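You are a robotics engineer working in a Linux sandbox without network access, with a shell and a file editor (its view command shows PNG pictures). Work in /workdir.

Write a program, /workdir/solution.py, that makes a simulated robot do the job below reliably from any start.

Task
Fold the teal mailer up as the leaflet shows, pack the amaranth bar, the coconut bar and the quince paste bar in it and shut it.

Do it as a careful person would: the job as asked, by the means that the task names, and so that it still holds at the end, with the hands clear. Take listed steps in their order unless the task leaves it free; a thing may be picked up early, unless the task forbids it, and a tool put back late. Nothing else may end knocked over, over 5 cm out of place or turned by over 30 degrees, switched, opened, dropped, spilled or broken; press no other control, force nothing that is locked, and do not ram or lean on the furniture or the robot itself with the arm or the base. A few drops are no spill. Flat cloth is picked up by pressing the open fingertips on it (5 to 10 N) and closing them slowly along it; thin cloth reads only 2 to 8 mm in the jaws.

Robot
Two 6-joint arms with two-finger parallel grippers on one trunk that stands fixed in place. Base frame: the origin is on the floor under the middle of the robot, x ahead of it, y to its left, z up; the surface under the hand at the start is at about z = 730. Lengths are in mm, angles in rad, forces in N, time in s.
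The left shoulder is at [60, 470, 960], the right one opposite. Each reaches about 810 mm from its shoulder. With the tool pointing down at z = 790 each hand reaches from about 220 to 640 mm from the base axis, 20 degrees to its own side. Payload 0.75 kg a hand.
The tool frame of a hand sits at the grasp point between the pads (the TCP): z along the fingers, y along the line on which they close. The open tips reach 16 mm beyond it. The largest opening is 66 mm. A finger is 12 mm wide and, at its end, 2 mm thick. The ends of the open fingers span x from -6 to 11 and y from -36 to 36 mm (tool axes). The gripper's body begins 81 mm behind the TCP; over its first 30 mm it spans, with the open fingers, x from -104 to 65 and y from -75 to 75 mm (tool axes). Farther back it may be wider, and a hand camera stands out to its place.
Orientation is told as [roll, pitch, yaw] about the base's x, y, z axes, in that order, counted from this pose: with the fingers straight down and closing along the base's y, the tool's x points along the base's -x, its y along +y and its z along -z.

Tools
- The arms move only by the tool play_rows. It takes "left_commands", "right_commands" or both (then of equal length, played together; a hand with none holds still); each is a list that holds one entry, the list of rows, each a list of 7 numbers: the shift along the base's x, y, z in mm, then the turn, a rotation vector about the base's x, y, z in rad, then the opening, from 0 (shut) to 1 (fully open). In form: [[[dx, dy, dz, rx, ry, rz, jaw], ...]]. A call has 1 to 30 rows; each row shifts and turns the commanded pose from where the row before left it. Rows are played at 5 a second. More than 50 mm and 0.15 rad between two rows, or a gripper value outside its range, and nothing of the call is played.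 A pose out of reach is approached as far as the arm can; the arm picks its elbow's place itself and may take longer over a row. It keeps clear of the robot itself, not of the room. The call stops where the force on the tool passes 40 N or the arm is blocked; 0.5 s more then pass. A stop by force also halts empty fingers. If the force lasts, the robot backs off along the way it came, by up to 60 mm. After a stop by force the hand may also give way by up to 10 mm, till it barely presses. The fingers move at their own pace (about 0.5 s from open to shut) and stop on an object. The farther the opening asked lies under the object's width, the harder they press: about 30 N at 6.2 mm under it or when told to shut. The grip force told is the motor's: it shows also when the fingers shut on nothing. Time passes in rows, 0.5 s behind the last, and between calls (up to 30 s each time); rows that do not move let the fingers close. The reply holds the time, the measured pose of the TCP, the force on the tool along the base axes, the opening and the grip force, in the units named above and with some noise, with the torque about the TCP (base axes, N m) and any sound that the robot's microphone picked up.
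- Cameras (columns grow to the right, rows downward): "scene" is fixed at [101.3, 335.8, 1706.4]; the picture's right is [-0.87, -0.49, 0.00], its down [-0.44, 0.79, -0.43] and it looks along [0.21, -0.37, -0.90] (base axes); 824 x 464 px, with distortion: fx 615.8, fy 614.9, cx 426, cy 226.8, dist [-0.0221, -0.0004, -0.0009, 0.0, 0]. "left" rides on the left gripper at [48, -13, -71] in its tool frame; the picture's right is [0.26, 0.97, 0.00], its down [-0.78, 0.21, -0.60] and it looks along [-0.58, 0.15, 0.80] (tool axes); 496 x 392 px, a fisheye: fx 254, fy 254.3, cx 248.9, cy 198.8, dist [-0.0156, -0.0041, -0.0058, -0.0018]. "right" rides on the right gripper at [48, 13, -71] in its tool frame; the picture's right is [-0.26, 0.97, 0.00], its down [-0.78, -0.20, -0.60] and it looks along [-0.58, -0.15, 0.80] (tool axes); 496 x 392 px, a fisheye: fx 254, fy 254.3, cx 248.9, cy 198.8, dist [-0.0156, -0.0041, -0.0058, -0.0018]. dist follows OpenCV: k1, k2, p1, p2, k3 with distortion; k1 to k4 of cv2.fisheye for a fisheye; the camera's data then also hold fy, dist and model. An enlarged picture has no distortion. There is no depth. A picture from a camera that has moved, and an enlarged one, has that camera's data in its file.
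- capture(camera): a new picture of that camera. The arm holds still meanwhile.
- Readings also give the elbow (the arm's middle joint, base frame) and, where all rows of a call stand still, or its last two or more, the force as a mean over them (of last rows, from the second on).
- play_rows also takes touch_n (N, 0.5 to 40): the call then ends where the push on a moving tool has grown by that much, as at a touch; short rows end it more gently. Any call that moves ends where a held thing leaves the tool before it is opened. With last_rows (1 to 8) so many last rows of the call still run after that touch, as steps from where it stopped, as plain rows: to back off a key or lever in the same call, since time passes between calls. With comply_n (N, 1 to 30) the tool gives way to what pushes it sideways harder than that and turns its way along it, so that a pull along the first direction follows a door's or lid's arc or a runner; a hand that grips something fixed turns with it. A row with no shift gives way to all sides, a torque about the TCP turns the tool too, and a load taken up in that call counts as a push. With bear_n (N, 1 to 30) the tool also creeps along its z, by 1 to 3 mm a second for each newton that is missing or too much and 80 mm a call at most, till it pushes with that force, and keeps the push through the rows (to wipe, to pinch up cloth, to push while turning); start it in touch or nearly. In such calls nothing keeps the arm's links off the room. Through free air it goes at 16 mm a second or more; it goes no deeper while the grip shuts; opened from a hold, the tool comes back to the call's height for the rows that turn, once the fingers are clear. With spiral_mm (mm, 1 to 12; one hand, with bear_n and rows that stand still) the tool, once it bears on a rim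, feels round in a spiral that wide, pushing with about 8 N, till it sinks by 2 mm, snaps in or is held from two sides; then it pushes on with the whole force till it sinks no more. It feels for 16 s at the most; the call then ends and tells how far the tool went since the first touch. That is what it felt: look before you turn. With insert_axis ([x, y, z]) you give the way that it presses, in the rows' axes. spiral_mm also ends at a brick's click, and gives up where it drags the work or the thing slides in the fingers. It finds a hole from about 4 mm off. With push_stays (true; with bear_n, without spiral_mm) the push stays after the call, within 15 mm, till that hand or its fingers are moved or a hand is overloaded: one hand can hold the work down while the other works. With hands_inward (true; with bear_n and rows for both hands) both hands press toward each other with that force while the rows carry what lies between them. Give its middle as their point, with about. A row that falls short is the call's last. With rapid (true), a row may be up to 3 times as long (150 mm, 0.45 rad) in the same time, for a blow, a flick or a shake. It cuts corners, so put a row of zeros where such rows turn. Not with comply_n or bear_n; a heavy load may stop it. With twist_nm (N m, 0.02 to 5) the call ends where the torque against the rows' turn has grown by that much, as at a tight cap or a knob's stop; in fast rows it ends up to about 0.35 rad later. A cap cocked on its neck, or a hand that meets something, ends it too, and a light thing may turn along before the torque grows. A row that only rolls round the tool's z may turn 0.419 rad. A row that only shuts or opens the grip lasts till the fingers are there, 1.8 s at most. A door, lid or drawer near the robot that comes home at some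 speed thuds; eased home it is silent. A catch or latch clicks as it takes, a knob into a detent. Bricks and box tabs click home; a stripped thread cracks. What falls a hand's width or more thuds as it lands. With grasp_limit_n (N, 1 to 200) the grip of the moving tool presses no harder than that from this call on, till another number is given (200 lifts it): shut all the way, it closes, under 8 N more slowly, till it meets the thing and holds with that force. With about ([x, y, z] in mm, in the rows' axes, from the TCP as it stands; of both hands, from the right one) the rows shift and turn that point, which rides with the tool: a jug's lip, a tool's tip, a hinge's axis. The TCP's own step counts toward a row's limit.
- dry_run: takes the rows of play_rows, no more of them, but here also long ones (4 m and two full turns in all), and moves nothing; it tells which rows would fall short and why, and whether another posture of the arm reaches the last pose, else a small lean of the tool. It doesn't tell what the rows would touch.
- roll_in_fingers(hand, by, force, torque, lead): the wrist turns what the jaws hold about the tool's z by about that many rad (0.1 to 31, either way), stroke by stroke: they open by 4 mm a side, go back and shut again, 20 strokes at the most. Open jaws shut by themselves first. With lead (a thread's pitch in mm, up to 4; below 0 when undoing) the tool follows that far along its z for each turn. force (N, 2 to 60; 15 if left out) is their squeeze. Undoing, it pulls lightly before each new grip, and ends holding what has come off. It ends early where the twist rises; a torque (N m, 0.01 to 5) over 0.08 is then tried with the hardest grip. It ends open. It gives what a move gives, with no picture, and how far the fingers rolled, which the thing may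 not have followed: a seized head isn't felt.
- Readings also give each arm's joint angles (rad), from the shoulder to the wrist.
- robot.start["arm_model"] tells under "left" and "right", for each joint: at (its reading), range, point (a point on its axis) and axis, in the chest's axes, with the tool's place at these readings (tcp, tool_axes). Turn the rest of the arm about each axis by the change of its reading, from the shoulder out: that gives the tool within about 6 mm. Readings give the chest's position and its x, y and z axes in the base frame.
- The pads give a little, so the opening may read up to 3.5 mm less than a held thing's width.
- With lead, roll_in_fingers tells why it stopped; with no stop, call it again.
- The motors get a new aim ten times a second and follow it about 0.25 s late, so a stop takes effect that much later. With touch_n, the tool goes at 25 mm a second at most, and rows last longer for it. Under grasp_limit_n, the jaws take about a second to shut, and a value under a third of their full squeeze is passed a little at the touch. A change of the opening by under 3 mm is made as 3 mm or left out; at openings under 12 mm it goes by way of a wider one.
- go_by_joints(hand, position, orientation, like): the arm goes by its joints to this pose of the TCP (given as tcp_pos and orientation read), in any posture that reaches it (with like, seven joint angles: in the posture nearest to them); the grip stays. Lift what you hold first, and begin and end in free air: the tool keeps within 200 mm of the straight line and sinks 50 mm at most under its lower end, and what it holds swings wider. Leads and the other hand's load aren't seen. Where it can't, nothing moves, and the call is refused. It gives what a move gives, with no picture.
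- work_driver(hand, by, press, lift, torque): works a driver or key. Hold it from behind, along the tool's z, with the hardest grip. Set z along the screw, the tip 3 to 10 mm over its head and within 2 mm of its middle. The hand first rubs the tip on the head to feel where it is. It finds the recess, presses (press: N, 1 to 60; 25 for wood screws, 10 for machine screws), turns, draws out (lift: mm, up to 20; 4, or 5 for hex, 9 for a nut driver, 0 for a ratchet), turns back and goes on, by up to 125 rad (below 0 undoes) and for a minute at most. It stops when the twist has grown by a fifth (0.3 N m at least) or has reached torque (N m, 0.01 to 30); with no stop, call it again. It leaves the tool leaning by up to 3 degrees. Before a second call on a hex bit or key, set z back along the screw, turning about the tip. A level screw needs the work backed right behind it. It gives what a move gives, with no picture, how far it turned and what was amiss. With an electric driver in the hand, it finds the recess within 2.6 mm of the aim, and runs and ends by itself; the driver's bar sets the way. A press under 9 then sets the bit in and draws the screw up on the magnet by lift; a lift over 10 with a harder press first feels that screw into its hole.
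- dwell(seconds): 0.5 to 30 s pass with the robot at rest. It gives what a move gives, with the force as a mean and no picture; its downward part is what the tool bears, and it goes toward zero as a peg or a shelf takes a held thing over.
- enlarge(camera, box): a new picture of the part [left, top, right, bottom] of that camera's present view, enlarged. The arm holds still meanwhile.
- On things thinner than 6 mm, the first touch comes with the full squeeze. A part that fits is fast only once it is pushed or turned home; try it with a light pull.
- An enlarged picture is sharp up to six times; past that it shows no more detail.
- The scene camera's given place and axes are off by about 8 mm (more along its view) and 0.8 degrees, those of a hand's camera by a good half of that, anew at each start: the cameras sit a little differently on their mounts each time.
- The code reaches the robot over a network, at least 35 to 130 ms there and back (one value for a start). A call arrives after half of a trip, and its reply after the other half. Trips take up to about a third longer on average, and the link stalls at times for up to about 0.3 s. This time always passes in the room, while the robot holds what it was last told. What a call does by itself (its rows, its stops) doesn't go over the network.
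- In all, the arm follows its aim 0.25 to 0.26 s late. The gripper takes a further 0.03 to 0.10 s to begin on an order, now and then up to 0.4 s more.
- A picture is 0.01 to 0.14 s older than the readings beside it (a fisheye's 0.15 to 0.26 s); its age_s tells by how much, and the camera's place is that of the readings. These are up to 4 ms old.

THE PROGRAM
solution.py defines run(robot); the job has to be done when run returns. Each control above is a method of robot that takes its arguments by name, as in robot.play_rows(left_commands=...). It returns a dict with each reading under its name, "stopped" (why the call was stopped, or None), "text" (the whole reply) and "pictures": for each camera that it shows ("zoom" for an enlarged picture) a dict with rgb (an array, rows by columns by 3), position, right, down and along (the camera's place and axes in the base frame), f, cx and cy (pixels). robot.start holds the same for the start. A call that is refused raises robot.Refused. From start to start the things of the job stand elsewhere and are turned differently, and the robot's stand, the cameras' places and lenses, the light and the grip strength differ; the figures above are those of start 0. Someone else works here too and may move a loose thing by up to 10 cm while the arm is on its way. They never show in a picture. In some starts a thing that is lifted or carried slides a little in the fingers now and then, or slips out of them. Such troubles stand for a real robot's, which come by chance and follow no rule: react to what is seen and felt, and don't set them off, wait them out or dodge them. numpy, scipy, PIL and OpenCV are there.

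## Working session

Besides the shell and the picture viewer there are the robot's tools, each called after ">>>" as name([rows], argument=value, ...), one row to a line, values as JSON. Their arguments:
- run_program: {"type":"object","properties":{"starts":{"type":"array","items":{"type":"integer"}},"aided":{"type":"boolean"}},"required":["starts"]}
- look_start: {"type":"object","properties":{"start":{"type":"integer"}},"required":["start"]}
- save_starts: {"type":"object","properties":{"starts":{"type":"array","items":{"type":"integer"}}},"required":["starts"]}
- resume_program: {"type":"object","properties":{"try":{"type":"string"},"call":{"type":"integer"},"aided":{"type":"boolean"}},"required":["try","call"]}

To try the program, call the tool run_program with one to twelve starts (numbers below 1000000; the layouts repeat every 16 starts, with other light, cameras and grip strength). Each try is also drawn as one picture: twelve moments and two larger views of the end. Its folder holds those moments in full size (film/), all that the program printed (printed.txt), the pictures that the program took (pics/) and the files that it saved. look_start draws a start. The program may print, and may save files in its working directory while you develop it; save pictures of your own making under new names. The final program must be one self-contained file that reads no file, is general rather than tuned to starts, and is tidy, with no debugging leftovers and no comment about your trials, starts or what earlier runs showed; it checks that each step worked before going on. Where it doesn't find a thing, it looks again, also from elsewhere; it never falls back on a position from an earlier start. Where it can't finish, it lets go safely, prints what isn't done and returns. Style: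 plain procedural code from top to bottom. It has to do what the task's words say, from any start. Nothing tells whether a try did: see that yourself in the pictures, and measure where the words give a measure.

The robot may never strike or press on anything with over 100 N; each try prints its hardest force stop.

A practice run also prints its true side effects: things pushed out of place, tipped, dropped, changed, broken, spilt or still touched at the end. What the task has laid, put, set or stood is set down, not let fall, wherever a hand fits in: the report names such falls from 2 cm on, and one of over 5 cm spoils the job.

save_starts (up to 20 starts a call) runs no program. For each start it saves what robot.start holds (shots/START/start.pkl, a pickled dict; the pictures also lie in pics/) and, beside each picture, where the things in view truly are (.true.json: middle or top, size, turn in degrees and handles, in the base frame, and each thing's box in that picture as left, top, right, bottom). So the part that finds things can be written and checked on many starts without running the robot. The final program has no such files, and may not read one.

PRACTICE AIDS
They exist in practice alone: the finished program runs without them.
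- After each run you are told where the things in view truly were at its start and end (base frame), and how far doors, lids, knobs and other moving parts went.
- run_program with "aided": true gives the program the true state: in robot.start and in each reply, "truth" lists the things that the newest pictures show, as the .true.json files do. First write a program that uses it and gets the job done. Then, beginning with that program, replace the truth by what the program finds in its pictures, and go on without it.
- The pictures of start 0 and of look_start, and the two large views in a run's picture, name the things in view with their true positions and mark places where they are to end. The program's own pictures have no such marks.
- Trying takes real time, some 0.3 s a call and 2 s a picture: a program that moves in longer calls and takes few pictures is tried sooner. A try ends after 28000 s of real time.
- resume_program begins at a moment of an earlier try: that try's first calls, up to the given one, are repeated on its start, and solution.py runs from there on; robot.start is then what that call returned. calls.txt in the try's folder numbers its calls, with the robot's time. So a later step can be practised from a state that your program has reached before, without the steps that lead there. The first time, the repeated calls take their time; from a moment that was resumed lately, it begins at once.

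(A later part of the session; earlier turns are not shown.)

```bash
cd /workdir; cat src/i_bars.py src/j_pack.py src/k_main.py dev/harness.py
```

```text
# ---------------------------------------------------------------- finding the bars

BAR_HEIGHT = 16.
# From where the left camera looks over the table: x, y, the hand's lean and the side to which it leans.
OUTLOOKS = [(440, 130, 0, 90), (440, 220, 0, 90), (520, 150, 25, 130), (320, 170, 0, 130), (450, 30, 22, 120), (300, 40, 0, 150)]
BARS = {'amaranth bar': SimpleNamespace(size=np.array([90., 36]), grip=8, hues=(.55, 9), end_hue=.9),
        'coconut bar': SimpleNamespace(size=np.array([90., 32]), grip=8, hues=(-9, -.15), end_hue=-.45),
        'quince paste bar': SimpleNamespace(size=np.array([80., 36]), grip=4.5, hues=(-.2, 9), end_hue=.35)}


def level_of(name):
    """How many bars lie under this one."""
    return 1 + level_of(world.set_on[name]) if name in world.set_on else 0


def rectangle(pose, size):
    return pose[:2] + np.array([(-.5, -.5), (.5, -.5), (.5, .5), (-.5, .5)]) * size @ about_z(pose[2])[:2, :2].T


def cells_under(polygons):
    cells = np.zeros(GRID.shape[:2], np.uint8)
    for polygon in polygons:
        cv2.fillPoly(cells, [np.round((polygon - GRID[0, 0])[:, ::-1] / GRID_STEP).astype(np.int32)], 1)
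    return cells > 0


def bar_cells(name, pose, margin):
    return cells_under([rectangle(pose, BARS[name].size + margin)])


def footprint(size, yaw):
    """A rectangle's share of each cell, on a small grid round its middle."""
    cells = (np.stack(np.indices((41, 41)), -1) - 20) * GRID_STEP @ about_z(yaw)[:2, :2]
    return np.clip((np.divide(size, 2) - np.abs(cells)) / GRID_STEP + .5, 0, 1).prod(2).astype(np.float32)


def frame(outer, inner, yaw):
    """Weights that take the mean over a rectangle without its middle."""
    weights = footprint(outer, yaw) - footprint(inner, yaw)
    return weights / weights.sum()


def summed(image, pattern):
    return cv2.filter2D(image.astype(np.float32), -1, pattern, borderType=cv2.BORDER_CONSTANT)


def fit_bar(picture, camera, colour, size, start):
    """Refine a bar's x, y, yaw and height over the table; gives them and the share of its outline that fits."""
    rim = np.array([(u, v, 0, 0, np.sign(v), 0) for v in (-.5, .5) for u in np.linspace(-.42, .42, 10)]
                   + [(u, v, 0, np.sign(u), 0, 0) for u in (-.5, .5) for v in np.linspace(-.35, .35, 6)]) * [*size, 1, 1, 1, 1]

    def outline(x):
        points, out = rim[:, :3] @ about_z(x[2]).T + [x[0], x[1], table_height() + x[3]], rim[:, 3:] @ about_z(x[2]).T
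        points[:, 2] += BAR_HEIGHT * (((camera[0] - points) * out).sum(1) < 0)
        pixels = project(picture, points, camera)
        tangent = project(picture, points + np.cross(UP, out), camera) - pixels
        return pixels, np.column_stack([-tangent[:, 1], tangent[:, 0]]) / np.linalg.norm(tangent, axis=1)[:, None]

    def misses(x):
        return ((outline(x)[0] - targets) * outward).sum(1)[found] / scale

    distance = np.linalg.norm([*start[:2], table_height() + start[3]] - camera[0])
    scale, pose = picture['f'] / distance, start
    for reach in (10, 5, 2.5):
        pixels, outward = outline(pose)
        ways = find_edges(colour, pixels, outward, np.full(len(rim), max(reach * scale, 2.5)))
        targets = pixels + outward * np.nan_to_num(ways)[:, None]
        found = ~np.isnan(ways) & (sample(picture['free'], (targets + 2 * outward)[None])[0] > distance)
        pose = least_squares(lambda x: np.r_[misses(x), (x - start) / [20, 20, .2, 3]], pose,
                             loss='cauchy', x_scale=[1, 1, .02, 2]).x
    return pose, (np.abs(misses(pose)) < .8 + 1 / scale).sum() / len(rim)


def laid_out(image, picture, camera, height):
    return from_above(np.where(picture['free'] < 9999, np.nan, image).astype(np.float32), picture, camera, height)


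def bare_table(picture, camera):
    """Per cell: 1 where the picture shows the bare table or the mailer, 0 where something else, nan where nothing."""
    channels = np.array(picture['channels'])
    bright = np.log(channels.mean(0) + 30)
    even = cv2.morphologyEx(bright, cv2.MORPH_GRADIENT, np.ones((3, 3))) < .13
    grey = np.ptp(channels, axis=0) < .14 * (channels.max(0) + 25)
    return laid_out((even & grey) | (picture['teal'][1] > .2), picture, camera, table_height())


def bar_in(picture, camera, name, expected):
    """A bar's x, y, yaw and height in a picture, and a mark for them: about 1.3 for a clear view, 0 if it is not seen.

    It is sought on the `expected` number of bars, on one and on none."""
    (_, green, blue), bar = picture['channels'], BARS[name]
    hue = (green - blue) / picture['warm'][0].clip(1)
    colour = [image * ((hue > bar.hues[0]) & (hue < bar.hues[1])) for image in picture['warm']]
    cluttered = np.nan_to_num(1 - bare_table(picture, camera), nan=.4)
    yaws, found = np.radians(np.arange(0, 180, 10)), [(None, 0)]
    for level in {expected, 1, 0}:
        amount, share, yellow = (np.nan_to_num(laid_out(image, picture, camera, table_height() + (level + .7) * BAR_HEIGHT))
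                                 for image in (*colour, hue * colour[0]))
        scores = [summed(share.clip(0, .4), frame((86, 35), (62, 19), yaw) - frame((112, 57), (96, 43), yaw))
                  - .2 * summed(cluttered, frame((135, 85), (115, 65), yaw)) for yaw in yaws]
        best = np.max(scores, 0) * (np.linalg.norm(GRID - camera[0][:2], axis=2) < 380)
        for cell in map(tuple, np.argwhere((best > .08) & (best == cv2.dilate(best, np.ones((13, 13), np.uint8))))):
            yaw = yaws[np.argmax([score[cell] for score in scores])]
            ends, label = frame((80, 22), (56, 22), yaw), frame((36, 12), (0, 0), yaw)
            end_hue = summed(yellow, ends)[cell] / max(summed(amount, ends)[cell], 1)
            if (bar is min(BARS.values(), key=lambda bar: abs(bar.end_hue - end_hue))
                    and summed(share, label)[cell] < .8 * summed(share, ends)[cell]):
                pose, fitting = fit_bar(picture, camera, colour, bar.size, np.array([*GRID[cell], yaw, level * BAR_HEIGHT]))
                if abs(pose[3] - level * BAR_HEIGHT) < 20:
                    found.append((pose, fitting + best[cell] - .1 * (level != expected)))
    pose, mark = max(found, key=lambda pair: pair[1])
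    return pose, mark * (mark > .8)


def find_bars():
    """Look over the table till all bars that lie open are seen; gives their poses and the cells of bare table."""
    names, found, maps = [name for name in BARS if name not in [*world.packed, *world.set_on.values()]], {}, []
    for x, y, lean, side in OUTLOOKS:
        travel(LEFT, np.array([x, y, 990. - lean]), leaning(lean, side, side), 1)
        picture, camera = hand_view(LEFT)
        maps.append(bare_table(picture, camera))
        for name in names:
            pose, mark = bar_in(picture, camera, name, level_of(name))
            if mark > found.get(name, (0, 0))[1]:
                found[name] = pose[:3], mark
        if len(maps) > 1 and all(found.get(name, (0, 0))[1] > 1 for name in names):
            break
    if not found:
        world.set_on.clear()
        raise Amiss(f'the {" and the ".join(names)} can not be seen')
    bars = {}
    for name in sorted(found, key=lambda name: -found[name][1]):        # of two that overlap, the clearer is on top
        if not any((bar_cells(name, found[name][0], -12) & bar_cells(other, bars[other], -12)).any() for other in bars):
            bars[name] = found[name][0]
    world.bar_points = np.array([(*point, table_height() + (level_of(name) + 1) * BAR_HEIGHT)
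                                 for name, pose in bars.items() for point in GRID[bar_cells(name, pose, 0)][::5]])
    return bars, table_top(maps)


def table_top(maps):
    """The largest bare patch in these maps, with what lies on it."""
    bare = np.nansum(maps, 0) > .6 * np.isfinite(maps).sum(0)
    bare = cv2.morphologyEx(bare.astype(np.uint8), cv2.MORPH_OPEN, np.ones((7, 7), np.uint8))
    labels = cv2.connectedComponents(cv2.morphologyEx(bare, cv2.MORPH_CLOSE, np.ones((3, 3), np.uint8)))[1]
    return labels == np.bincount(labels[labels > 0], minlength=1).argmax()


# ---------------------------------------------------------------- moving the bars

OPEN_BOX = {'front': 86, 'back': 90, 'lid': -42, 'tuck': 85, 'left wing': 95, 'right wing': 95,
            **latched(LEFT), **latched(RIGHT), **{name: 90 for name in PANELS if 'ear' in name}}
OPEN_BOX_POINTS = edge_points(OPEN_BOX)[0][::5] @ about_z(FACING).T + [*PACK_PLACE[:2], TABLE]
LEVEL_LEANS = (22, 32, 40)                      # how far the hand may lean to set a bar on the floor, on one bar, on two
PLATFORM_POINTS = np.array([(x, y, 833) for x in (130, 168) for y in range(-300, 401, 25)], float)
# Ways to take a bar, the plainest first: the hand's lean along it, its lean beside it, and how far it is askew.
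GRIPS = sorted(product(range(0, 41, 8), range(-10, 11, 5), (0, 12, -12, 24, -24)), key=lambda grip: np.abs(grip) @ (1, 3, 2.5))
CARRY_HEIGHT = 79.                              # of the fingertips, for a bar to pass over the box's wall
GRIP_HEIGHT = 2.5                               # of the fingertips' lowest corner over a bar's underside


def work_zone():
    """The cells that the blank will cover on its way, and the fingers beside its left edge."""
    stations = [(*box.centre[:2], FACING - off_place(TUCK_PLACE)[1]), TUCK_PLACE, FRONT_PLACE, EAR_PLACE]
    poses = np.vstack([np.linspace(start, end, 16) for start, end in zip(stations, stations[1:])])
    return cells_under([pose[:2] + panel.outline @ about_z(pose[2])[:2, :2].T for pose in poses for panel in PANELS.values()]
                       + [rectangle(SIDE_PLACES[LEFT] + (-35, 222, 0), (40, 40))])


def bar_turn(pose, lean, side_lean=0):
    """The hand across a bar, leant along it and beside it towards the shoulder."""
    home = np.degrees(np.arctan2(*(shoulder(LEFT)[:2] - pose[:2])[::-1]))
    along, across = (home + (np.degrees(pose[2]) + turn - home + 90) % 180 - 90 for turn in (0, 90))
    return tilt(side_lean, across) @ leaning(lean, along, along)


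def grip_point(place, turn, level):
    """Where the fingertips are when they hold a bar whose middle is over this place."""
    foot = np.array([*place[:2], table_height() + level * BAR_HEIGHT + GRIP_HEIGHT])
    return foot + turn[:, 2] * [4, 4, 0] - toe(turn, .55) * UP


def can_take(pose, turn, obstacles, level=0):
    tip = grip_point(pose, turn, level)
    return (in_easy_reach(LEFT, tip, turn) and in_easy_reach(LEFT, tip - 90 * turn[:, 2], turn)
            and is_clear(HAND_BODY + OPEN_FINGERS, tip, turn, np.vstack([obstacles, PLATFORM_POINTS])))


def packing_lean(pose):
    """The least lean at which a bar can be taken beside the open box and set down in it."""
    return next((lean for lean in range(14, 41, 2) if can_take(pose, bar_turn(pose, lean), OPEN_BOX_POINTS)), 99)


def free_places(name, bars, table, zone, limit, nearest=False):
    """Goals outside the zone from which a bar can be packed with no more than this lean, the snuggest or nearest first."""
    size, places = BARS[name].size, []
    barred = (zone | ~(table | bar_cells(name, bars[name], 24)) | (GRID[..., 0] < PLATFORM)
              | cells_under([rectangle(bars[other], BARS[other].size + (8, 30)) for other in bars if other != name]))
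    for yaw in np.radians(np.arange(0, 180, 15)):
        free = summed(barred, footprint(size + 26, yaw)) < 1
        worth = (-np.linalg.norm(GRID - bars[name][:2], axis=2) if nearest
                 else summed(barred, footprint(size + 50, yaw)))
        places += [(worth[cell], *GRID[cell], yaw) for cell in zip(*np.nonzero(free))
                   if np.linalg.norm(GRID[cell] - shoulder(LEFT)[:2]) < 670]
    for _, *pose in sorted(places, reverse=True)[:1500]:
        if packing_lean(np.array(pose)) <= limit:
            yield np.array(pose), None


def carrying_turns(name, pose, goal, level):
    """The least leant turns with which the hand can take a bar and set it down at the goal, or None.

    A bar that is taken askew lines up with the fingers about half way."""
    obstacles = edge_points(box.angles)[0][::5] @ box.turn.T + box.centre
    for lean, side_lean, skew in GRIPS:
        askew = pose + (0, 0, np.radians(skew))
        turn = bar_turn(askew, lean, side_lean)
        if can_take(pose, turn, obstacles, level_of(name)):
            turned = about_z(heading(bar_turn(goal, 0)) - heading(bar_turn(askew, 0)) + np.radians(skew) / 2) @ turn
            if can_take(goal, turned, obstacles, level):
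                return turn, turned
    return None


def sight_bar(name, pose, turn):
    """Look at a bar from where the hand will come down on it; gives its exact pose and how many bars high it lies."""
    level = level_of(name)
    travel(LEFT, grip_point(pose, turn, level) - 90 * turn[:, 2], turn, 1)
    arms[LEFT].offset = np.zeros(3)
    seen, mark = bar_in(*hand_view(LEFT), name, level)
    saw_bar(name, seen, mark)  #D
    if not mark or np.linalg.norm(seen[:2] - pose[:2]) > 25 or abs(np.sin(seen[2] - pose[2])) > .3:
        raise Amiss(f'the {name} is no longer where it was seen')
    if abs(seen[3] - level * BAR_HEIGHT) > .55 * BAR_HEIGHT:
        level = max(round(seen[3] / BAR_HEIGHT), 0)
        world.set_on.pop(name, None)
    arms[LEFT].offset = np.clip(level * BAR_HEIGHT - seen[3], -5, 5) * UP
    return np.array([*seen[:2], pose[2] + np.arctan(np.tan(seen[2] - pose[2]))]), level


def take_bar(name, pose, turn):
    """Grip a bar by its long sides, on a stack well above the bar under it; gives how many bar heights higher that is."""
    (seen, level), width = sight_bar(name, pose, turn), BARS[name].size[1]
    turn, higher = about_z(seen[2] - pose[2]) @ turn, .28 if level else 0
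    tip = grip_point(seen, turn, level + higher)
    place_tip(LEFT, tip - 30 * turn[:, 2], turn, (width + 26) / OPENING, tries=1)
    place_tip(LEFT, tip + 4 * UP, tries=1)
    set_jaw(LEFT, (width + 12) / OPENING)       # leant sideways, a wide open finger would stand on the table
    place_tip(LEFT, tip)
    world.carried, world.taken_at = name, (tip, turn)
    set_jaw(LEFT, 0, grasp_limit_n=BARS[name].grip)
    bar_shot(name, 'gripped')  #D
    check_load()
    world.set_on.pop(name, None)
    return higher


def holds_bar():
    return world.reply['left_gripper_force'] > 1.2 and world.reply['left_width'] > BARS[world.carried].size[1] - 10


def check_load():
    if not holds_bar():
        raise Amiss(f'the {world.carried} is not in the fingers')


def let_go_bar():
    set_jaw(LEFT, (BARS[world.carried].size[1] + 8) / OPENING)
    world.carried = None


def set_down(tip):
    """Lower the carried bar till it stands, open the fingers a little and leave."""
    place_tip(LEFT, tip + 7 * UP, tries=1, step=10)
    check_load()
    touch_down(LEFT, tip + UP, .5)
    bar_shot(world.carried, 'down')  #D
    name = world.carried  #D
    let_go_bar()
    draw_back(LEFT, 90, 12)
    bar_shot(name, 'left')  #D


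def move_bar(name, bars, goals):
    """Carry a bar to the first goal that can be reached: a pose, and the bar that lies there or None."""
    for goal, under in goals:
        level = level_of(under) + 1 if under else 0
        turns = carrying_turns(name, bars[name], goal, level)
        if turns:
            break
    else:
        raise Amiss(f'there is no handy place for the {name}')
    if under:
        goal, below = sight_bar(under, goal, turns[1])
        level = below + 1
    higher = take_bar(name, bars[name], turns[0])
    tip, height = grip_point(goal, turns[1], level + higher), 16 + BAR_HEIGHT * (1 + max(map(level_of, BARS)))
    lift(LEFT, height, 12)
    move(LEFT, tip + (height - level * BAR_HEIGHT) * UP, turn=turns[1], step=16)
    set_down(tip)
    if under:
        world.set_on[name] = under


def stands_out(name, under):
    """Whether a bar's ends can be told by their colour from a bar under it."""
    return not BARS[name].hues[0] < BARS[under].end_hue < BARS[name].hues[1]


def clear_work_zone():
    """Set the bars that are in the blank's way aside: on the table where there is room, else on another bar."""
    zone = work_zone()
    for _ in range(2 * len(BARS)):
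        bars, table = find_bars()
        in_way = [name for name in bars if (zone & bar_cells(name, bars[name], 10)).any()]
        if not in_way:
            return stand_aside(LEFT)
        name = max(in_way, key=lambda name: bars[name][0])
        move_bar(name, bars, chain(free_places(name, bars, table, zone, LEVEL_LEANS[0]),
                                   [(bars[other], other) for other in bars if other not in in_way and stands_out(name, other)],
                                   free_places(name, bars, table, zone, LEVEL_LEANS[-1])))
    raise Amiss('bars are still in the way')


def take_next_bar(limit):
    """Take the bar that lies handiest; if it needs more lean than this, first bring it nearer.

    Gives the hand's lean and how much higher than usual it grips."""
    for _ in range(3):
        bars, table = find_bars()
        name = min(bars, key=lambda name: packing_lean(bars[name]))
        lean = packing_lean(bars[name])
        if lean <= limit:
            return lean, take_bar(name, bars[name], bar_turn(bars[name], lean))
        zone = cells_under([rectangle(np.append(box.centre[:2], 0), (420, 260))])
        move_bar(name, bars, free_places(name, bars, table, zone, 18, nearest=True))
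    raise Amiss('no bar lies handy')


def look_into_box():
    """Measure the open box from over it; a bar that is newly seen in it counts as packed."""
    travel(LEFT, at(-30, -22, 105), tool(LEFT, 18, 0, 0), 1)
    picture = look(LEFT)
    for name in [name for name in BARS if name not in world.packed]:
        pose, mark = bar_in(picture, hand_camera(LEFT), name, len(world.packed))
        if mark: saw_bar(name, pose, mark)  #D
        if mark and (np.abs(in_box(np.append(pose[:2], 0))[:2]) < (50, 40)).all():
            world.packed.append(name)


def pack_bar(level):
    """Set one more bar in the middle of the box, on the `level` bars that are there."""
    beside_box = at(-150, -22, 120), tool(LEFT, 18, 0, 0), 1
    travel(LEFT, *beside_box)
    look_into_box()
    offset = arms[LEFT].offset
    travel(LEFT, *beside_box)
    if len(world.packed) > level:
        return
    lean, higher = take_next_bar(LEVEL_LEANS[level])
    name, turn, arms[LEFT].offset = world.carried, tool(LEFT, lean, 0, 0), offset
    lift(LEFT, table_height() + CARRY_HEIGHT - tip_pose(LEFT)[0][2], 14)
    move(LEFT, at(-150, -22, CARRY_HEIGHT), at(-20, -18, CARRY_HEIGHT), turn=turn, step=16)
    tip = grip_point(at(0, -2, 0), turn, level + higher) + 2 * HALF_CARD * UP
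    place_tip(LEFT, tip - (box.centre[2] + 66 - tip[2]) * turn[:, 2] / -turn[2, 2] * [.4, .4, 1], tries=1)
    set_down(tip)
    look_into_box()
    if name not in world.packed:
        note('NOT SEEN IN BOX')  #D
        world.packed.append(name)
    travel(LEFT, *beside_box)


# ---------------------------------------------------------------- the job

STEPS = [('find the mailer', survey),
         ('make room on the table', clear_work_zone),
         ('crease the tuck flap', crease_tuck),
         ('lift the lid off the table', lift_back),
         ('raise the front', raise_front),
         ('raise the back', raise_back),
         ('fold the right back ear', fold_ear, RIGHT, 'back'),
         ('fold the right front ear', fold_ear, RIGHT, 'front'),
         ('fold the left back ear', fold_ear, LEFT, 'back'),
         ('fold the left front ear', fold_ear, LEFT, 'front'),
         ('set the back upright', straighten_back, LEFT),
         ('raise the left side', raise_side, LEFT),
         ('roll the left side over', roll_side, LEFT),
         ('lean the lid clear of the right side', lean_lid),
         ('raise the right side', raise_side, RIGHT),
         ('roll the right side over', roll_side, RIGHT),
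         ('fold the right wing', fold_wing, RIGHT),
         ('fold the left wing', fold_wing, LEFT),
         ('open the lid wide', open_lid),
         ('pack the first bar', pack_bar, 0),
         ('pack the second bar', pack_bar, 1),
         ('pack the third bar', pack_bar, 2),
         ('shut the lid', shut_lid)]


def clear_hands():
    """Let go of everything, a bar where it was taken, and bring both hands out of the way."""
    for hand in SIDE:
        resync(hand)
    if world.carried and holds_bar():
        tip, turn = world.taken_at
        move(LEFT, np.array([*tip_pose(LEFT)[0][:2], table_height() + CARRY_HEIGHT]))
        move(LEFT, np.array([*tip[:2], table_height() + CARRY_HEIGHT]), turn=turn, step=16)
        set_down(tip)
    elif world.carried:
        let_go_bar()
    if world.holder:
        set_jaw(world.holder, .4)
        world.holder = None
    for hand in SIDE:
        if tip_pose(hand)[0][2] < table_height() + 150:
            draw_back(hand, 100)
        if np.linalg.norm(in_box(tip_pose(hand)[0])[:2]) < 200 and box.angles.get('back', 0) > 45:
            stand_by(hand)
    stand_aside()


def attempt(goal, step, *details):
    """Do a step; if something is amiss, clear the hands, find the mailer anew and try again."""
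    for again in range(5):
        try:
            if again:
                clear_hands()
                find_again(130, 30, doubts())
            step(*details)
            return True
        except (Amiss, world.robot.Refused) as trouble:
            print(f'{goal}: {trouble}')
            amiss(goal, trouble)  #D
    return False


def run(robot):
    begin(robot)
    for done, step in enumerate(STEPS):
        if not attempt(*step):
            attempt('let go', clear_hands)
            print('Not done:', '; '.join(goal for goal, *_ in STEPS[done:]))
            return

# ---- dev harness
import builtins, pickle, traceback, copy
np.set_printoptions(precision=1, suppress=True, linewidth=220)
_log = open('log.txt', 'w'); TRUTH = {}; REC = []; LEADLOG = []
def note(*a): builtins.print(*a, file=_log, flush=True)
SHORT = {'back wall': 'back', 'front wall': 'front', 'lid': 'lid', 'tuck flap': 'tuck'}
for _h in SIDE:
    for _c, _d in (('outer wall', 'outer'), ('wall top', 'top'), ('inner wall', 'inner'), ('front ear', 'front ear'), ('back ear', 'back ear'), ('lid wing', 'wing')): SHORT[_h + ' ' + _c] = _h + ' ' + _d
def true_angles(): return {SHORT[k[12:]]: t['now'] for k, t in TRUTH.items() if 'now' in t and k[12:] in SHORT}
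class Spy:
    def __init__(s, r, n=0):
        s.r, s.n, s.start, s.Refused = r, n, r.start, r.Refused; s.keep(r.start)
    def keep(s, r):
        for t in r.get('truth') or []: TRUTH[t['name']] = t
    def __getattr__(s, k):
        def f(**kw):
            s.n += 1; r = getattr(s.r, k)(**kw); s.keep(r)
            if k in ('capture', 'enlarge'):
                cam = kw['camera']
                try: pose = world.scene_camera if cam == 'scene' else hand_camera(cam)
                except Exception: pose = None
                REC.append(dict(n=s.n, kind=k, cam=cam, pose=pose, box=copy.deepcopy(vars(box)), truth=copy.deepcopy(TRUTH), fresh=[t['name'] for t in r.get('truth') or []], tips={h: tip_pose(h) for h in SIDE}, jaws={h: arms[h].jaw for h in SIDE}))
            else:
                for l in r['text'].split('\n'):
                    if not l.startswith(('left', 'right', 'chest', 'clock', 'stops so')) and l.strip(): note('  TEXT', s.n, l[:200])
            return r
        return f
def short(a): return ' '.join(f"{''.join(w[0] for w in k.split()[:-1]).upper()}{k.split()[-1]}={v:.0f}" for k, v in a.items() if abs(v) > 1.5)
def brief(a): return ' '.join(f"{''.join(w[0] for w in k.split()[:-1]).upper()}{k.split()[-1]}={v:.0f}" for k, v in a.items())
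def where():
    m = TRUTH.get('teal mailer'); return f"({m['centre'][0]:.0f},{m['centre'][1]:.0f},{m['yaw']:.0f},t{m['tilt']})" if m else ''
def changed(keys=()):
    a, told = true_angles(), vars(world).setdefault('told', {}); c = {k: v for k, v in a.items() if abs(v - told.get(k, 0)) > 1.5 or k in keys}; told.update(c); return brief(c)
def stamp(): return f'[{world.robot.n} t={world.reply["clock"]:.0f}]'
def tell(tag=''): note(stamp(), tag, f'est ({box.centre[0]:.0f},{box.centre[1]:.0f},{np.degrees(heading(box.turn)):.0f})', where(), changed())
def looked(hand, fitting, share, moved, angles):
    a = true_angles(); note(stamp(), ' look', hand[0], fitting, round(share, 2), np.round(moved).astype(int), where(), changed(), '| err', brief({k: angles.get(k, 0) - v for k, v in a.items() if abs(angles.get(k, 0) - v) > 5}))
SHOTS = True
def shot(hand, tag, keys=()):
    if SHOTS: time.sleep(.2); world.robot.capture(camera=hand)
    note(stamp(), ' ', tag, changed(keys), where(), 'tip', np.round(in_box(tip_pose(hand)[0])).astype(int), 'miss', np.round((tip_pose(hand)[0] - tip_pose(hand, arms[hand].joints)[0]) @ box.turn).astype(int), 'F', np.round(np.array(world.reply[hand + '_ft_force']) @ box.turn).astype(int), 'w', world.reply[hand + '_width'])
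def bar_true(name):
    t = TRUTH.get(name); return f"true {[round(v) for v in t['centre']]} {t['yaw']:.0f} t{t['tilt']}" if t else ''
def saw_bar(name, seen, mark): note(stamp(), ' saw', name[:3], *([np.round(seen[[0, 1, 3]]), round(np.degrees(seen[2]))] if mark else []), round(mark, 2), bar_true(name))
def bar_shot(name, tag):
    if SHOTS: time.sleep(.2); world.robot.capture(camera=LEFT)
    note(stamp(), ' ', name[:3], tag, bar_true(name), 'tip', np.round(tip_pose(LEFT)[0]), 'w', world.reply['left_width'], 'g', world.reply['left_gripper_force'], where(), changed())
class Halt(Exception): pass
MAXAMISS = 99
def amiss(goal, trouble):
    note(stamp(), 'AMISS', goal, '|', str(trouble)[:150], '| at', [f.name for f in traceback.extract_tb(trouble.__traceback__)][1:4]); world.amisses = vars(world).get('amisses', 0) + 1
    if world.amisses > MAXAMISS: raise Halt()
def checkpoint(name):
    w = {k: v for k, v in vars(world).items() if k not in ('robot', 'reply', 'amisses')}
    pickle.dump(dict(world=w, box=vars(box), arms={h: vars(a) for h, a in arms.items()}, n=world.robot.n, truth=TRUTH), open(name + '.pkl', 'wb')); note('CHECKPOINT', name, 'after call', world.robot.n, 'clock', world.reply['clock'])
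def resume(robot, path):
    d = pickle.load(open('/workdir/runs/' + path + '.pkl', 'rb')); TRUTH.update(d['truth'])
    vars(world).update(d['world']); vars(box).update(d['box'])
    for h in arms: vars(arms[h]).update(d['arms'][h])
    world.robot, world.reply = robot, robot.start; robot.n = d['n']
def steps(first=0, last=99):
    for i, step in list(enumerate(STEPS))[first:last + 1]:
        note('STEP', i, step[0])
        if not attempt(*step): return note('FAILED', i)
        checkpoint(f's{i + 1}')
    note('END', stamp(), where(), short(true_angles()))
def run(robot):
    try: body(Spy(robot))
    except Halt: note('HALTED')
    except Exception: note(traceback.format_exc())
    finally: pickle.dump(REC, open('rec.pkl', 'wb'))
import os
START = int(os.getcwd().split('start')[-1].split('_')[0])
def cheat():
    m = TRUTH['teal mailer']; box.centre = np.array([*m['centre'][:2], box.centre[2]]); box.turn = about_z(np.radians(m['yaw'])); box.angles = {k: v for k, v in true_angles().items() if abs(v) > 1.5}
```

```bash
cd /workdir; ls runs | tail -14; grep -h "left the tool" runs/06*/log.txt | cut -c1-220 | sort | uniq -c | sort -rn | head -20; grep -n "CHECKPOINT s2[12]" runs/068_*/log.txt; cat dev/lg.sh dev/sec.sh dev/g1.py dev/mk.sh; cat dev/dry.py
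```

```text
067_start60
067_start73
067_start76
067_start92
068_start140
068_start64
068_start65
068_start66
068_start69
068_start71
068_start72
068_start74
068_start78
068_start89
      2   TEXT 401 stopped in row 5 (right hand): the held thing left the tool; the commanded pose is now the measured one
      2   TEXT 324 stopped in row 5 (left hand): the held thing left the tool; the commanded pose is now the measured one
      2   TEXT 318 stopped in row 5 (left hand): the held thing left the tool; the commanded pose is now the measured one
      1 [622 t=1382] AMISS pack the first bar | a move was cut short (stopped in row 13 (left hand): the held thing left the tool; the commanded pose is now the measured one) | at ['pack_bar', 'move', 'play']
      1 [612 t=1196] AMISS shut the lid | a move was cut short (stopped in row 5 (right hand): the held thing left the tool; the commanded pose is now the measured one) | at ['shut_lid', 'lift', 'move']
      1 [609 t=1138] AMISS pack the third bar | a move was cut short (stopped in row 3 (left hand): the held thing left the tool; the commanded pose is now the measured one) | at ['pack_bar', 'take_next_bar', 'take_bar']
      1 [501 t=975] AMISS pack the second bar | a move was cut short (stopped in row 3 (left hand): the held thing left the tool; the commanded pose is now the measured one) | at ['pack_bar', 'take_next_bar', 'take_bar']
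      1 [492 t=946] AMISS pack the second bar | a move was cut short (stopped in row 3 (left hand): the held thing left the tool; the commanded pose is now the measured one) | at ['pack_bar', 'take_next_bar', 'take_bar']
      1 [49 t=77] AMISS make room on the table | a move was cut short (stopped in row 3 (left hand): the held thing left the tool; the commanded pose is now the measured one) | at ['clear_work_zone', 'move_bar', 'lift']
      1 [47 t=76] AMISS make room on the table | a move was cut short (stopped in row 3 (left hand): the held thing left the tool; the commanded pose is now the measured one) | at ['clear_work_zone', 'move_bar', 'take_bar']
      1 [439 t=843] AMISS roll the right side over | a move was cut short (stopped in row 7 (right hand): the held thing left the tool; the commanded pose is now the measured one) | at ['clear_hands', 'stand_by', 'travel']
      1 [430 t=819] AMISS roll the right side over | a move was cut short (stopped in row 2 (right hand): the held thing left the tool; the commanded pose is now the measured one) | at ['roll_side', 'roll_in', 'move']
      1 [30 t=49] AMISS make room on the table | a move was cut short (stopped in row 2 (left hand): the held thing left the tool; the commanded pose is now the measured one) | at ['clear_work_zone', 'move_bar', 'take_bar']
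      1 <run_path>.Amiss: a move was cut short (stopped in row 3 (left hand): the held thing left the tool; the commanded pose is now the measured one)
      1   TEXT 622 stopped in row 13 (left hand): the held thing left the tool; the commanded pose is now the measured one
      1   TEXT 612 stopped in row 5 (right hand): the held thing left the tool; the commanded pose is now the measured one
      1   TEXT 609 stopped in row 3 (left hand): the held thing left the tool; the commanded pose is now the measured one
      1   TEXT 501 stopped in row 3 (left hand): the held thing left the tool; the commanded pose is now the measured one
      1   TEXT 492 stopped in row 3 (left hand): the held thing left the tool; the commanded pose is now the measured one
      1   TEXT 49 stopped in row 3 (left hand): the held thing left the tool; the commanded pose is now the measured one
runs/068_start140/log.txt:177:CHECKPOINT s21 after call 538 clock 1059.9
runs/068_start140/log.txt:186:CHECKPOINT s22 after call 574 clock 1112.7
runs/068_start64/log.txt:184:CHECKPOINT s21 after call 551 clock 1084.6
runs/068_start64/log.txt:193:CHECKPOINT s22 after call 580 clock 1127.8
runs/068_start65/log.txt:187:CHECKPOINT s21 after call 554 clock 1068.8
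runs/068_start65/log.txt:196:CHECKPOINT s22 after call 583 clock 1111.1
runs/068_start69/log.txt:181:CHECKPOINT s21 after call 525 clock 1048.2
runs/068_start69/log.txt:190:CHECKPOINT s22 after call 554 clock 1088.2
runs/068_start71/log.txt:179:CHECKPOINT s21 after call 536 clock 1024.2
runs/068_start71/log.txt:188:CHECKPOINT s22 after call 565 clock 1067.3
runs/068_start72/log.txt:192:CHECKPOINT s21 after call 588 clock 1155.4
runs/068_start72/log.txt:195:CHECKPOINT s22 after call 592 clock 1159.7
runs/068_start78/log.txt:181:CHECKPOINT s21 after call 529 clock 1065.8
runs/068_start78/log.txt:190:CHECKPOINT s22 after call 558 clock 1109.3
runs/068_start89/log.txt:199:CHECKPOINT s21 after call 618 clock 1214.6
runs/068_start89/log.txt:212:CHECKPOINT s22 after call 668 clock 1284.5
# usage: lg.sh RUN [start] [grep pattern]
r=${1:-$(ls /workdir/runs | tail -1 | cut -c1-3)}
for d in $(ls -d /workdir/runs/${r}_start${2:-*}); do echo "## $(basename $d)"; grep -v "^CHECK" $d/log.txt | grep -E "${3:-.}" | sed 's/  */ /g; s/\[ /[/g; s/ | err $//' | cut -c1-200; done; date
# usage: sec.sh RUN start fromSTEP toSTEP [maxlines]
sed -n "/^STEP $3 /,/^STEP $4 /p" /workdir/runs/$1_start$2/log.txt | grep -v CHECK | sed 's/  */ /g; s/\[ /[/g; s/ | err $//; s/; the commanded pose is now the measured one//' | cut -c1-190 | head -${5:-40}
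MAXAMISS = 5
def body(robot):
    begin(robot)
    steps()
cd /workdir; cat src/[a-y]_*.py dev/harness.py dev/$1.py > solution.py; python3 -m py_compile solution.py
# offline walk through solution.py: reach, joint ranges and clearances (panels as in box.angles)
import os,sys,io,re
_d='/tmp/dry_start'+os.environ.get('S','15'); os.makedirs(_d,exist_ok=True); os.chdir(_d)
exec(open('/workdir/solution.py').read())
_s=open('/workdir/dev/pl.py').read(); _g={'np':np,'SIDE':SIDE}
exec(_s[_s.index('def boxes'):_s.index('def _pp')],_g); exec(_s[_s.index('def hand_pts'):_s.index('def tcp')],_g)
_s=open('/workdir/dev/pl2.py').read(); _g.update(PANELS=PANELS,inside=inside,panel_frames=panel_frames); exec(_s[_s.index('def _pp():'):_s.index('def T(')],_g)
ROWS=[]; _row=row_to
def row_to(hand,joints,jaw,push):
    ROWS.append((hand,joints,jaw)); return _row(hand,joints,jaw,push)
def read_joints(h): return arms[h].joints
def read_pose(h): return forward(h,arms[h].joints)
def learn_leads(h): pass
def resync(h): pass
def play(rows,**o):
    P,L=_g['cloud'](box.angles); P=P@box.turn.T+box.centre
    for h in rows:
        R=[r for r in ROWS if r[0]==h]; b=f=(99,''); hh=fl=pl=99
        for _,q,jaw in R:
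            tip,T=tip_pose(h,q); p=tip-T@TIP; Q=(P-p)@T; d=_g['body_d'](h,Q)-1.5; i,j=np.unravel_index(d.argmin(),d.shape)
            b=min(b,(round(d.min()),_g['BN'][j]+'/'+_g['NAMES'][L[i]])); d=np.minimum(_g['fing_d'](Q,jaw*66,1),_g['fing_d'](Q,jaw*66,-1))-1.5
            f=min(f,(round(d.min()),_g['NAMES'][L[d.argmin()]])); H=_g['hand_pts'](h,jaw*66)@T.T+p; fl=min(fl,round(H[:-48,2].min()-730)); pl=min(pl,round(np.maximum(H[:,0]-182,H[:,2]-836).min()))
            o2=OTHER[h]; t2,T2=tip_pose(o2,arms[o2].joints); Q=(H-(t2-T2@TIP))@T2; w=arms[o2].jaw*66
            hh=min(hh,round(min(_g['body_d'](o2,Q).min(),_g['fing_d'](Q,w,1).min(),_g['fing_d'](Q,w,-1).min())))
        if not R: continue
        q=np.array([r[1] for r in R]); S=traceback.extract_stack(); who=f'L{S[1].lineno} '+'>'.join(fr.name for fr in S[2:-1] if fr.name not in('travel_both','<listcomp>'))
        OUT.setdefault((CUR,h,who),[]).append((b,f,hh,fl,pl,q[:,4].min(),q[:,1].max(),np.abs(q[:,[3,5]]).max()))
    ROWS.clear(); return True
def look(*a,**k): return True
def look_into_box(): travel(LEFT, at(-30, -22, 105), tool(LEFT, 18, 0, 0), 1)
def bar_in(*a): return None,0
def saw_bar(*a): pass
def hand_camera(h): pass
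_prise=prise
def prise(hand,creases,*a):
    _prise(hand,creases,*a); box.angles[creases[-1]]=13
def wait(s): pass
def note(*a): pass
def sb(*a): pass
def bar_shot(*a): pass
def checkpoint(n): pass
def shot(h,tag,keys=None):
    if tag=='pinch': world.clicks+=1
    if tag=='plunge': box.angles.update({h+' outer':90,h+' top':90,h+' inner':70})
def set_jaw(h,j,**k):
    arms[h].jaw=j
    if h==LEFT and world.holder!=h and j==0: pass
    elif j==0: world.reply[h+'_width']=2.5
def slide_to(p,spots): box.centre=np.array([*p,731.5]); box.turn=about_z(FACING)
def survey(): pass
def holds_bar(): return True
def clear_work_zone(): pass
BARPOSE={'amaranth bar':np.array([480,130,1.5]),'coconut bar':np.array([440,200,0.]),'quince paste bar':np.array([610,130,2.4])}
def find_bars():
    travel(LEFT, np.array([440, 220, 990.]), leaning(0, 0, 90), 1); return {k:v for k,v in BARPOSE.items() if k not in world.packed},None
def sight_bar(name,pose,turn): travel(LEFT, grip_point(pose, turn, level_of(name)) - 90 * turn[:, 2], turn, 1); return pose,0
def command_outright(h,q): arms[h].joints=arms[h].aim=q; arms[h].command=forward(h,q); anchor(h)
class Fake: start={'clock':0,'text':'','stopped':None,'left_width':9,'right_width':9,'left_gripper_force':4,'pictures':{'scene':dict(right=[1,0,0],down=[0,1,0],along=[0,0,1],position=[0,0,0])}}; Refused=Exception; capture=lambda *a,**k:0
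P0={k:globals()[k] for k in ('TUCK_PLACE','FRONT_PLACE','LID_PLACE','PACK_PLACE')}
OUT={}; _print=builtins.print
def lies_at(p,near,sq): return np.linalg.norm(p[:2]+OFF[:2]-box.centre[:2])<1
def off_place(p): return np.append(p[:2]+OFF[:2]-box.centre[:2],0),p[2]+np.radians(OFF[2])-heading(box.turn)
def slide_to(p,spots): box.centre=np.array([*p[:2]+OFF[:2],731.5]); box.turn=about_z(p[2]+np.radians(OFF[2]))
for OFF in map(np.array,[(0,0,0)]+([] if '-1' in sys.argv else [(10,-8,4),(10,8,-4),(-10,8,4),(-10,-8,-4)])):
    begin(Fake())
    for i,(goal,step,*a) in list(enumerate(STEPS))[2:]:
        CUR=(i,goal); ROWS.clear()
        try: step(*a)
        except Amiss as e:
            _print('!!',i,goal,OFF,e,[f.name+':'+str(f.lineno) for f in traceback.extract_tb(e.__traceback__)][1:3]); break
only=[int(x) for x in sys.argv[1:] if x.isdigit()]
for (cur,h,who),v in sorted(OUT.items(),key=lambda kv:kv[0][0]):
    b,f=min(x[0] for x in v),min(x[1] for x in v); hh,fl,pl,q5=(min(x[k] for x in v) for k in (2,3,4,5)); q2,q46=(max(x[k] for x in v) for k in (6,7))
    bad=b[0]<8 or hh<12 or pl<8 or fl<20 or q5<.25 or q46>2.75 or (f[0]<5 and any(w in who for w in('travel','lift','stand','draw')))
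    if cur[0] in only or (bad and not only): _print(cur[0],h[0],who,'body',b,'fing',f,'hand',hh,'low',fl,'plat',pl,'q2 %.2f q5 %.2f q46 %.1f'%(q2,q5,q46))
```

```bash
cd /workdir; for s in 65 72 140; do echo == $s; sh dev/sec.sh 068 $s 22 23 45; done | cut -c1-200
```

```text
== 65
STEP 22 shut the lid
[586 t=1115] look l 157 0.97 [0 3 0] (383,-32,-89,t0)
[590 t=1121] look r 116 1.0 [2 2 0] (382,-32,-89,t0) | err Ltop=-6 Linner=5
[593 t=1129] tipped lid=54 Ltop=90 Linner=89 (382,-31,-90,t0) tip [50 -5 104] miss [2 2 0] F [0 3 2] w 0.0
[596 t=1133] look r 148 0.85 [0 1 0] (382,-31,-90,t0) back=91 lid=13 | err Ltop=-9 Linner=9
[599 t=1138] look r 113 0.93 [0 1 0] (381,-31,-90,t0) | err Ltop=-9 Linner=9
[602 t=1144] lid (32, 88) lid=35 tuck=84 (381,-31,-90,t0) tip [10 -6 123] miss [0 -1 0] F [-5 7 0] w 45.4
[604 t=1146] lid (40, 104) lid=43 tuck=100 (381,-31,-90,t0) tip [9 -12 113] miss [-1 -1 1] F [-4 4 0] w 39.7
[606 t=1149] lid (50, 114) lid=51 tuck=111 (381,-31,-90,t0) tip [8 -18 100] miss [-2 -1 1] F [-4 3 1] w 34.9
[608 t=1151] lid (58, 114) lid=58 (381,-31,-90,t0) tip [8 -23 92] miss [-2 -1 2] F [-1 -1 5] w 35.0
[610 t=1152] lid (66, 114) lid=67 tuck=109 (381,-31,-90,t0) tip [8 -27 79] miss [-2 -1 0] F [-2 -1 4] w 35.2
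[612 t=1154] lid (70, 108, 10) tuck=105 (381,-31,-90,t0) tip [11 -29 74] miss [1 4 2] F [-2 3 4] w 48.5
[614 t=1156] lid (78, 100, 18) lid=77 tuck=100 (381,-31,-90,t0) tip [11 -35 58] miss [1 4 0] F [0 1 4] w 59.4
[616 t=1157] lid (90, 90, 14) lid=88 tuck=91 (381,-31,-90,t0) tip [11 -34 42] miss [1 4 0] F [0 2 5] w 59.5
[618 t=1159] down lid=91 tuck=88 (381,-31,-90,t0) tip [12 -36 38] miss [2 2 -3] F [-4 4 12] w 60.7
[623 t=1194] look r 207 0.96 [-1 -2 1] (381,-31,-89,t0) | err Ltop=-10 Linner=10
END [626 t=1202] (381,-31,-89,t0) Router=90 front=89 RFear=89 Rtop=81 back=91 RBear=89 Rinner=98 Louter=90 LFear=89 LBear=90 lid=91 Rwing=93 tuck=88 Ltop=91 Linner=88 Lwing=96
== 72
STEP 22 shut the lid
[595 t=1164] look l 168 0.97 [-1 0 0] (378,-36,-90,t0) | err Rtop=-6 Rinner=6
[600 t=1171] look r 102 0.98 [3 3 0] (378,-36,-90,t0) Linner=94 | err Rtop=-6 Rinner=6
[603 t=1179] tipped front=89 lid=53 (378,-36,-90,t0) tip [50 -5 106] miss [2 2 2] F [0 2 3] w 0.0
[606 t=1182] look r 148 0.76 [2 -1 1] (378,-36,-90,t0) back=91 lid=12 | err Rtop=-6 Rinner=6
[609 t=1188] look r 84 0.98 [-2 -1 0] (377,-36,-90,t0) | err Rtop=-6 Rinner=6
[612 t=1193] lid (32, 88) lid=34 tuck=81 (377,-36,-90,t0) tip [11 -6 125] miss [1 0 3] F [-4 6 0] w 45.6
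[614 t=1195] lid (40, 104) lid=43 tuck=90 (377,-36,-90,t0) tip [10 -15 114] miss [0 -3 3] F [-5 3 0] w 40.0
[616 t=1197] lid (50, 114) lid=51 tuck=104 (377,-36,-90,t0) tip [9 -19 103] miss [-1 -1 4] F [-3 3 1] w 34.8
[618 t=1199] lid (58, 114) lid=59 tuck=100 (377,-36,-90,t0) tip [9 -26 93] miss [-1 -3 4] F [-2 0 4] w 35.2
[620 t=1201] lid (66, 114) (377,-36,-90,t0) tip [7 -27 90] miss [-3 -1 12] F [2 -3 14] w 36.8
[622 t=1203] lid (70, 108, 10) lid=72 tuck=82 (377,-36,-90,t0) tip [12 -35 71] miss [2 -2 0] F [0 0 3] w 49.2
[624 t=1204] lid (78, 100, 18) lid=77 tuck=74 (377,-36,-90,t0) tip [11 -39 60] miss [1 1 3] F [-1 3 4] w 59.6
[626 t=1206] lid (90, 90, 14) front=91 lid=82 (377,-36,-90,t0) tip [9 -40 49] miss [-1 -1 8] F [6 -3 15] w 61.6
[628 t=1208] down (377,-36,-90,t0) tip [9 -40 48] miss [-1 -1 8] F [4 -4 27] w 62.4
[633 t=1243] look r 137 0.71 [0 -3 -1] (377,-35,-89,t0) Ltop=86 lid=51 | err Linner=5 Ltop=-5 Rtop=-6 Rinner=6 tuck=13
[633 t=1243] look r 126 0.56 [14 13 -20] (377,-35,-89,t0) | err Linner=5 Ltop=-5 Rtop=-6 Rinner=6 lid=40 tuck=19
[633 t=1243] look r 95 0.51 [8 -10 9] (377,-35,-89,t0) | err Linner=5 Ltop=-5 back=-46 Rtop=-6 Rinner=6 Rwing=-23 lid=45 tuck=34
[633 t=1243] AMISS shut the lid | the lid does not stay shut | at ['shut_lid']
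[646 t=1283] look l 88 0.57 [1 0 0] (377,-35,-89,t0) | err Linner=5 Ltop=-5 back=6 Rtop=-6 Rinner=6 lid=-10 tuck=17
[646 t=1283] look l 130 0.81 [2 -1 -3] (377,-35,-89,t0) | err Linner=5 Ltop=-5 Rtop=-6 Rinner=6 tuck=14
[652 t=1292] look r 98 0.93 [-1 0 -1] (377,-35,-89,t0) | err Linner=5 Ltop=-5 Rtop=-6 Rinner=6
[655 t=1296] lid (32, 88) (377,-35,-89,t0) tip [12 -7 122] miss [2 1 0] F [3 -5 1] w 46.0
[657 t=1298] lid (40, 104) lid=56 (378,-35,-89,t0) tip [11 -16 110] miss [1 -2 0] F [-3 4 0] w 40.4
[659 t=1301] lid (50, 114) back=89 lid=68 (379,-35,-89,t0) tip [10 -23 98] miss [0 -4 1] F [-2 0 1] w 35.2
[661 t=1303] lid (58, 114) lid=75 (379,-35,-89,t0) tip [10 -27 89] miss [0 -3 1] F [0 -3 3] w 35.2
[663 t=1305] lid (66, 114) lid=82 tuck=71 (379,-35,-88,t0) tip [10 -31 78] miss [0 -3 0] F [0 -2 5] w 35.2
[665 t=1306] lid (70, 108, 10) lid=77 (379,-35,-88,t0) tip [12 -37 69] miss [2 -2 -1] F [2 -1 3] w 47.6
[667 t=1308] lid (78, 100, 18) tuck=74 (379,-35,-88,t0) tip [11 -40 59] miss [1 1 3] F [-1 2 4] w 58.8
[669 t=1310] lid (90, 90, 14) lid=82 (379,-35,-88,t0) tip [7 -40 49] miss [-3 -1 9] F [1 -4 11] w 60.4
[671 t=1311] down (379,-35,-88,t0) tip [7 -40 48] miss [-3 -1 9] F [0 -5 20] w 61.6
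[676 t=1346] look r 143 0.76 [0 -2 -1] (378,-36,-89,t0) back=91 lid=51 | err Linner=5 Ltop=-5 Rtop=-6 Rinner=6 tuck=13
[676 t=1346] AMISS shut the lid | the lid does not stay shut | at ['shut_lid']
[689 t=1383] look l 82 0.53 [0 0 1] (378,-36,-89,t0) | err Linner=5 Ltop=-5 back=6 Rtop=-6 Rinner=6 lid=-10 tuck=17
[689 t=1383] look l 130 0.82 [1 -1 -3] (378,-36,-89,t0) | err Linner=5 Ltop=-5 Rtop=-6 Rinner=6 tuck=13
[695 t=1392] look r 102 0.92 [-1 0 -1] (378,-36,-89,t0) | err Linner=5 Ltop=-5 Rtop=-6 Rinner=6
[698 t=1397] lid (32, 88) (378,-36,-89,t0) tip [11 -6 122] miss [1 1 1] F [4 -6 1] w 44.8
[700 t=1399] lid (40, 104) lid=57 (378,-36,-89,t0) tip [10 -16 110] miss [0 -3 -1] F [-4 3 0] w 39.2
[702 t=1402] lid (50, 114) lid=68 (379,-36,-89,t0) tip [9 -23 99] miss [-1 -4 0] F [-5 3 0] w 36.8
[704 t=1404] lid (58, 114) lid=75 (379,-36,-88,t0) tip [9 -27 90] miss [-1 -3 2] F [-1 0 3] w 36.8
[706 t=1405] lid (66, 114) lid=82 tuck=71 (379,-36,-88,t0) tip [9 -30 79] miss [-1 -3 1] F [-1 -1 2] w 36.8
[708 t=1407] lid (70, 108, 10) lid=78 (379,-36,-88,t0) tip [10 -36 71] miss [0 -2 1] F [0 0 1] w 47.6
[710 t=1408] lid (78, 100, 18) tuck=74 (379,-36,-88,t0) tip [10 -40 59] miss [0 1 2] F [0 2 3] w 58.8
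[712 t=1410] lid (90, 90, 14) lid=82 tuck=76 (379,-36,-88,t0) tip [5 -40 49] miss [-5 -1 9] F [3 -4 11] w 60.8
[714 t=1412] down (379,-36,-88,t0) tip [6 -41 48] miss [-4 -2 8] F [0 -1 19] w 62.0
== 140
STEP 22 shut the lid
[577 t=1118] look l 166 0.97 [1 3 0] (381,-31,-89,t0)
[581 t=1124] look r 109 0.96 [2 2 1] (381,-31,-89,t0) Linner=96
[584 t=1132] tipped lid=54 (381,-31,-89,t0) tip [48 -4 104] miss [0 3 0] F [-1 2 3] w 0.0
[587 t=1135] look r 157 0.79 [1 -2 2] (381,-31,-89,t0) back=91 lid=13
[590 t=1141] look r 98 0.97 [0 1 1] (381,-31,-89,t0)
[593 t=1147] lid (32, 88) lid=34 tuck=88 (381,-31,-89,t0) tip [10 -6 123] miss [0 1 2] F [-5 5 0] w 45.0
[595 t=1149] lid (40, 104) lid=42 tuck=101 (381,-31,-89,t0) tip [8 -12 114] miss [-2 0 3] F [-3 4 1] w 39.4
[597 t=1151] lid (50, 114) lid=52 tuck=108 (381,-31,-89,t0) tip [7 -20 102] miss [-3 -1 3] F [-4 2 2] w 35.7
[599 t=1154] lid (58, 114) lid=61 tuck=111 (381,-31,-89,t0) tip [7 -25 89] miss [-3 -1 0] F [-3 0 5] w 35.5
[601 t=1156] lid (66, 114) lid=68 (381,-31,-89,t0) tip [7 -28 79] miss [-3 -1 1] F [-1 -1 3] w 35.5
[603 t=1157] lid (70, 108, 10) lid=71 tuck=103 (381,-31,-89,t0) tip [11 -31 71] miss [1 3 0] F [0 1 4] w 47.9
[605 t=1159] lid (78, 100, 18) front=91 lid=60 tuck=107 (381,-31,-89,t0) tip [11 -27 76] miss [1 13 18] F [11 -2 26] w 57.4
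[607 t=1161] lid (90, 90, 14) lid=68 Ltop=84 tuck=95 (381,-30,-89,t0) tip [6 -32 61] miss [-4 7 21] F [11 -8 24] w 63.3
[609 t=1162] down (381,-30,-89,t0) tip [6 -32 60] miss [-4 6 20] F [5 -4 30] w 63.4
 TEXT 612 stopped in row 5 (right hand): the held thing left the tool
[612 t=1196] AMISS shut the lid | a move was cut short (stopped in row 5 (right hand): the held thing left the tool) | at ['shut_lid', 'lift', 'move']
[625 t=1231] look l 42 0.39 [1 0 0] (378,-31,-89,t0) lid=39 tuck=76 | err Lwing=-6 tuck=-126
[625 t=1231] look l 42 0.39 [1 0 -2] (378,-31,-89,t0) | err Lwing=-6 tuck=-126
[625 t=1231] look l 62 0.29 [4 -1 -6] (378,-31,-89,t0) | err back=7 front=14 lid=-13 Rwing=-31 Lwing=-6 tuck=-80
[625 t=1231] AMISS shut the lid | the left camera does not see the mailer as it should lie | at ['shut_lid', 'press_wall', 'look']
[635 t=1258] look l 45 0.41 [1 -1 0] (378,-31,-89,t0) | err Rwing=-18 tuck=-123
[635 t=1258] look l 43 0.4 [-2 -1 4] (378,-31,-89,t0) | err Rwing=-18 tuck=-123
[635 t=1258] look l 63 0.39 [4 -2 -7] (378,-31,-89,t0) | err back=8 lid=-13 Rwing=-40 tuck=-78
[635 t=1258] AMISS shut the lid | the left camera does not see the mailer as it should lie | at ['shut_lid', 'press_wall', 'look']
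[645 t=1285] look l 48 0.39 [0 -1 0] (378,-31,-89,t0) | err Rwing=-19 tuck=-122
[645 t=1285] look l 46 0.41 [-2 -1 4] (378,-31,-89,t0) | err Rwing=-19 tuck=-122
[645 t=1285] look l 58 0.35 [4 -3 -7] (378,-31,-89,t0) | err back=8 lid=-14 Rwing=-37 tuck=-81
[645 t=1285] AMISS shut the lid | the left camera does not see the mailer as it should lie | at ['shut_lid', 'press_wall', 'look']
[655 t=1312] look l 59 0.43 [0 -1 0] (378,-31,-89,t0) | err Rwing=-19 tuck=-122
[655 t=1312] look l 43 0.37 [-1 -1 3] (378,-31,-89,t0) | err Rwing=-19 tuck=-121
[655 t=1312] look l 60 0.42 [2 -2 -4] (378,-31,-89,t0) | err back=5 lid=-11 tuck=-78
[655 t=1312] AMISS shut the lid | the left camera does not see the mailer as it should lie | at ['shut_lid', 'press_wall', 'look']
FAILED 22
```

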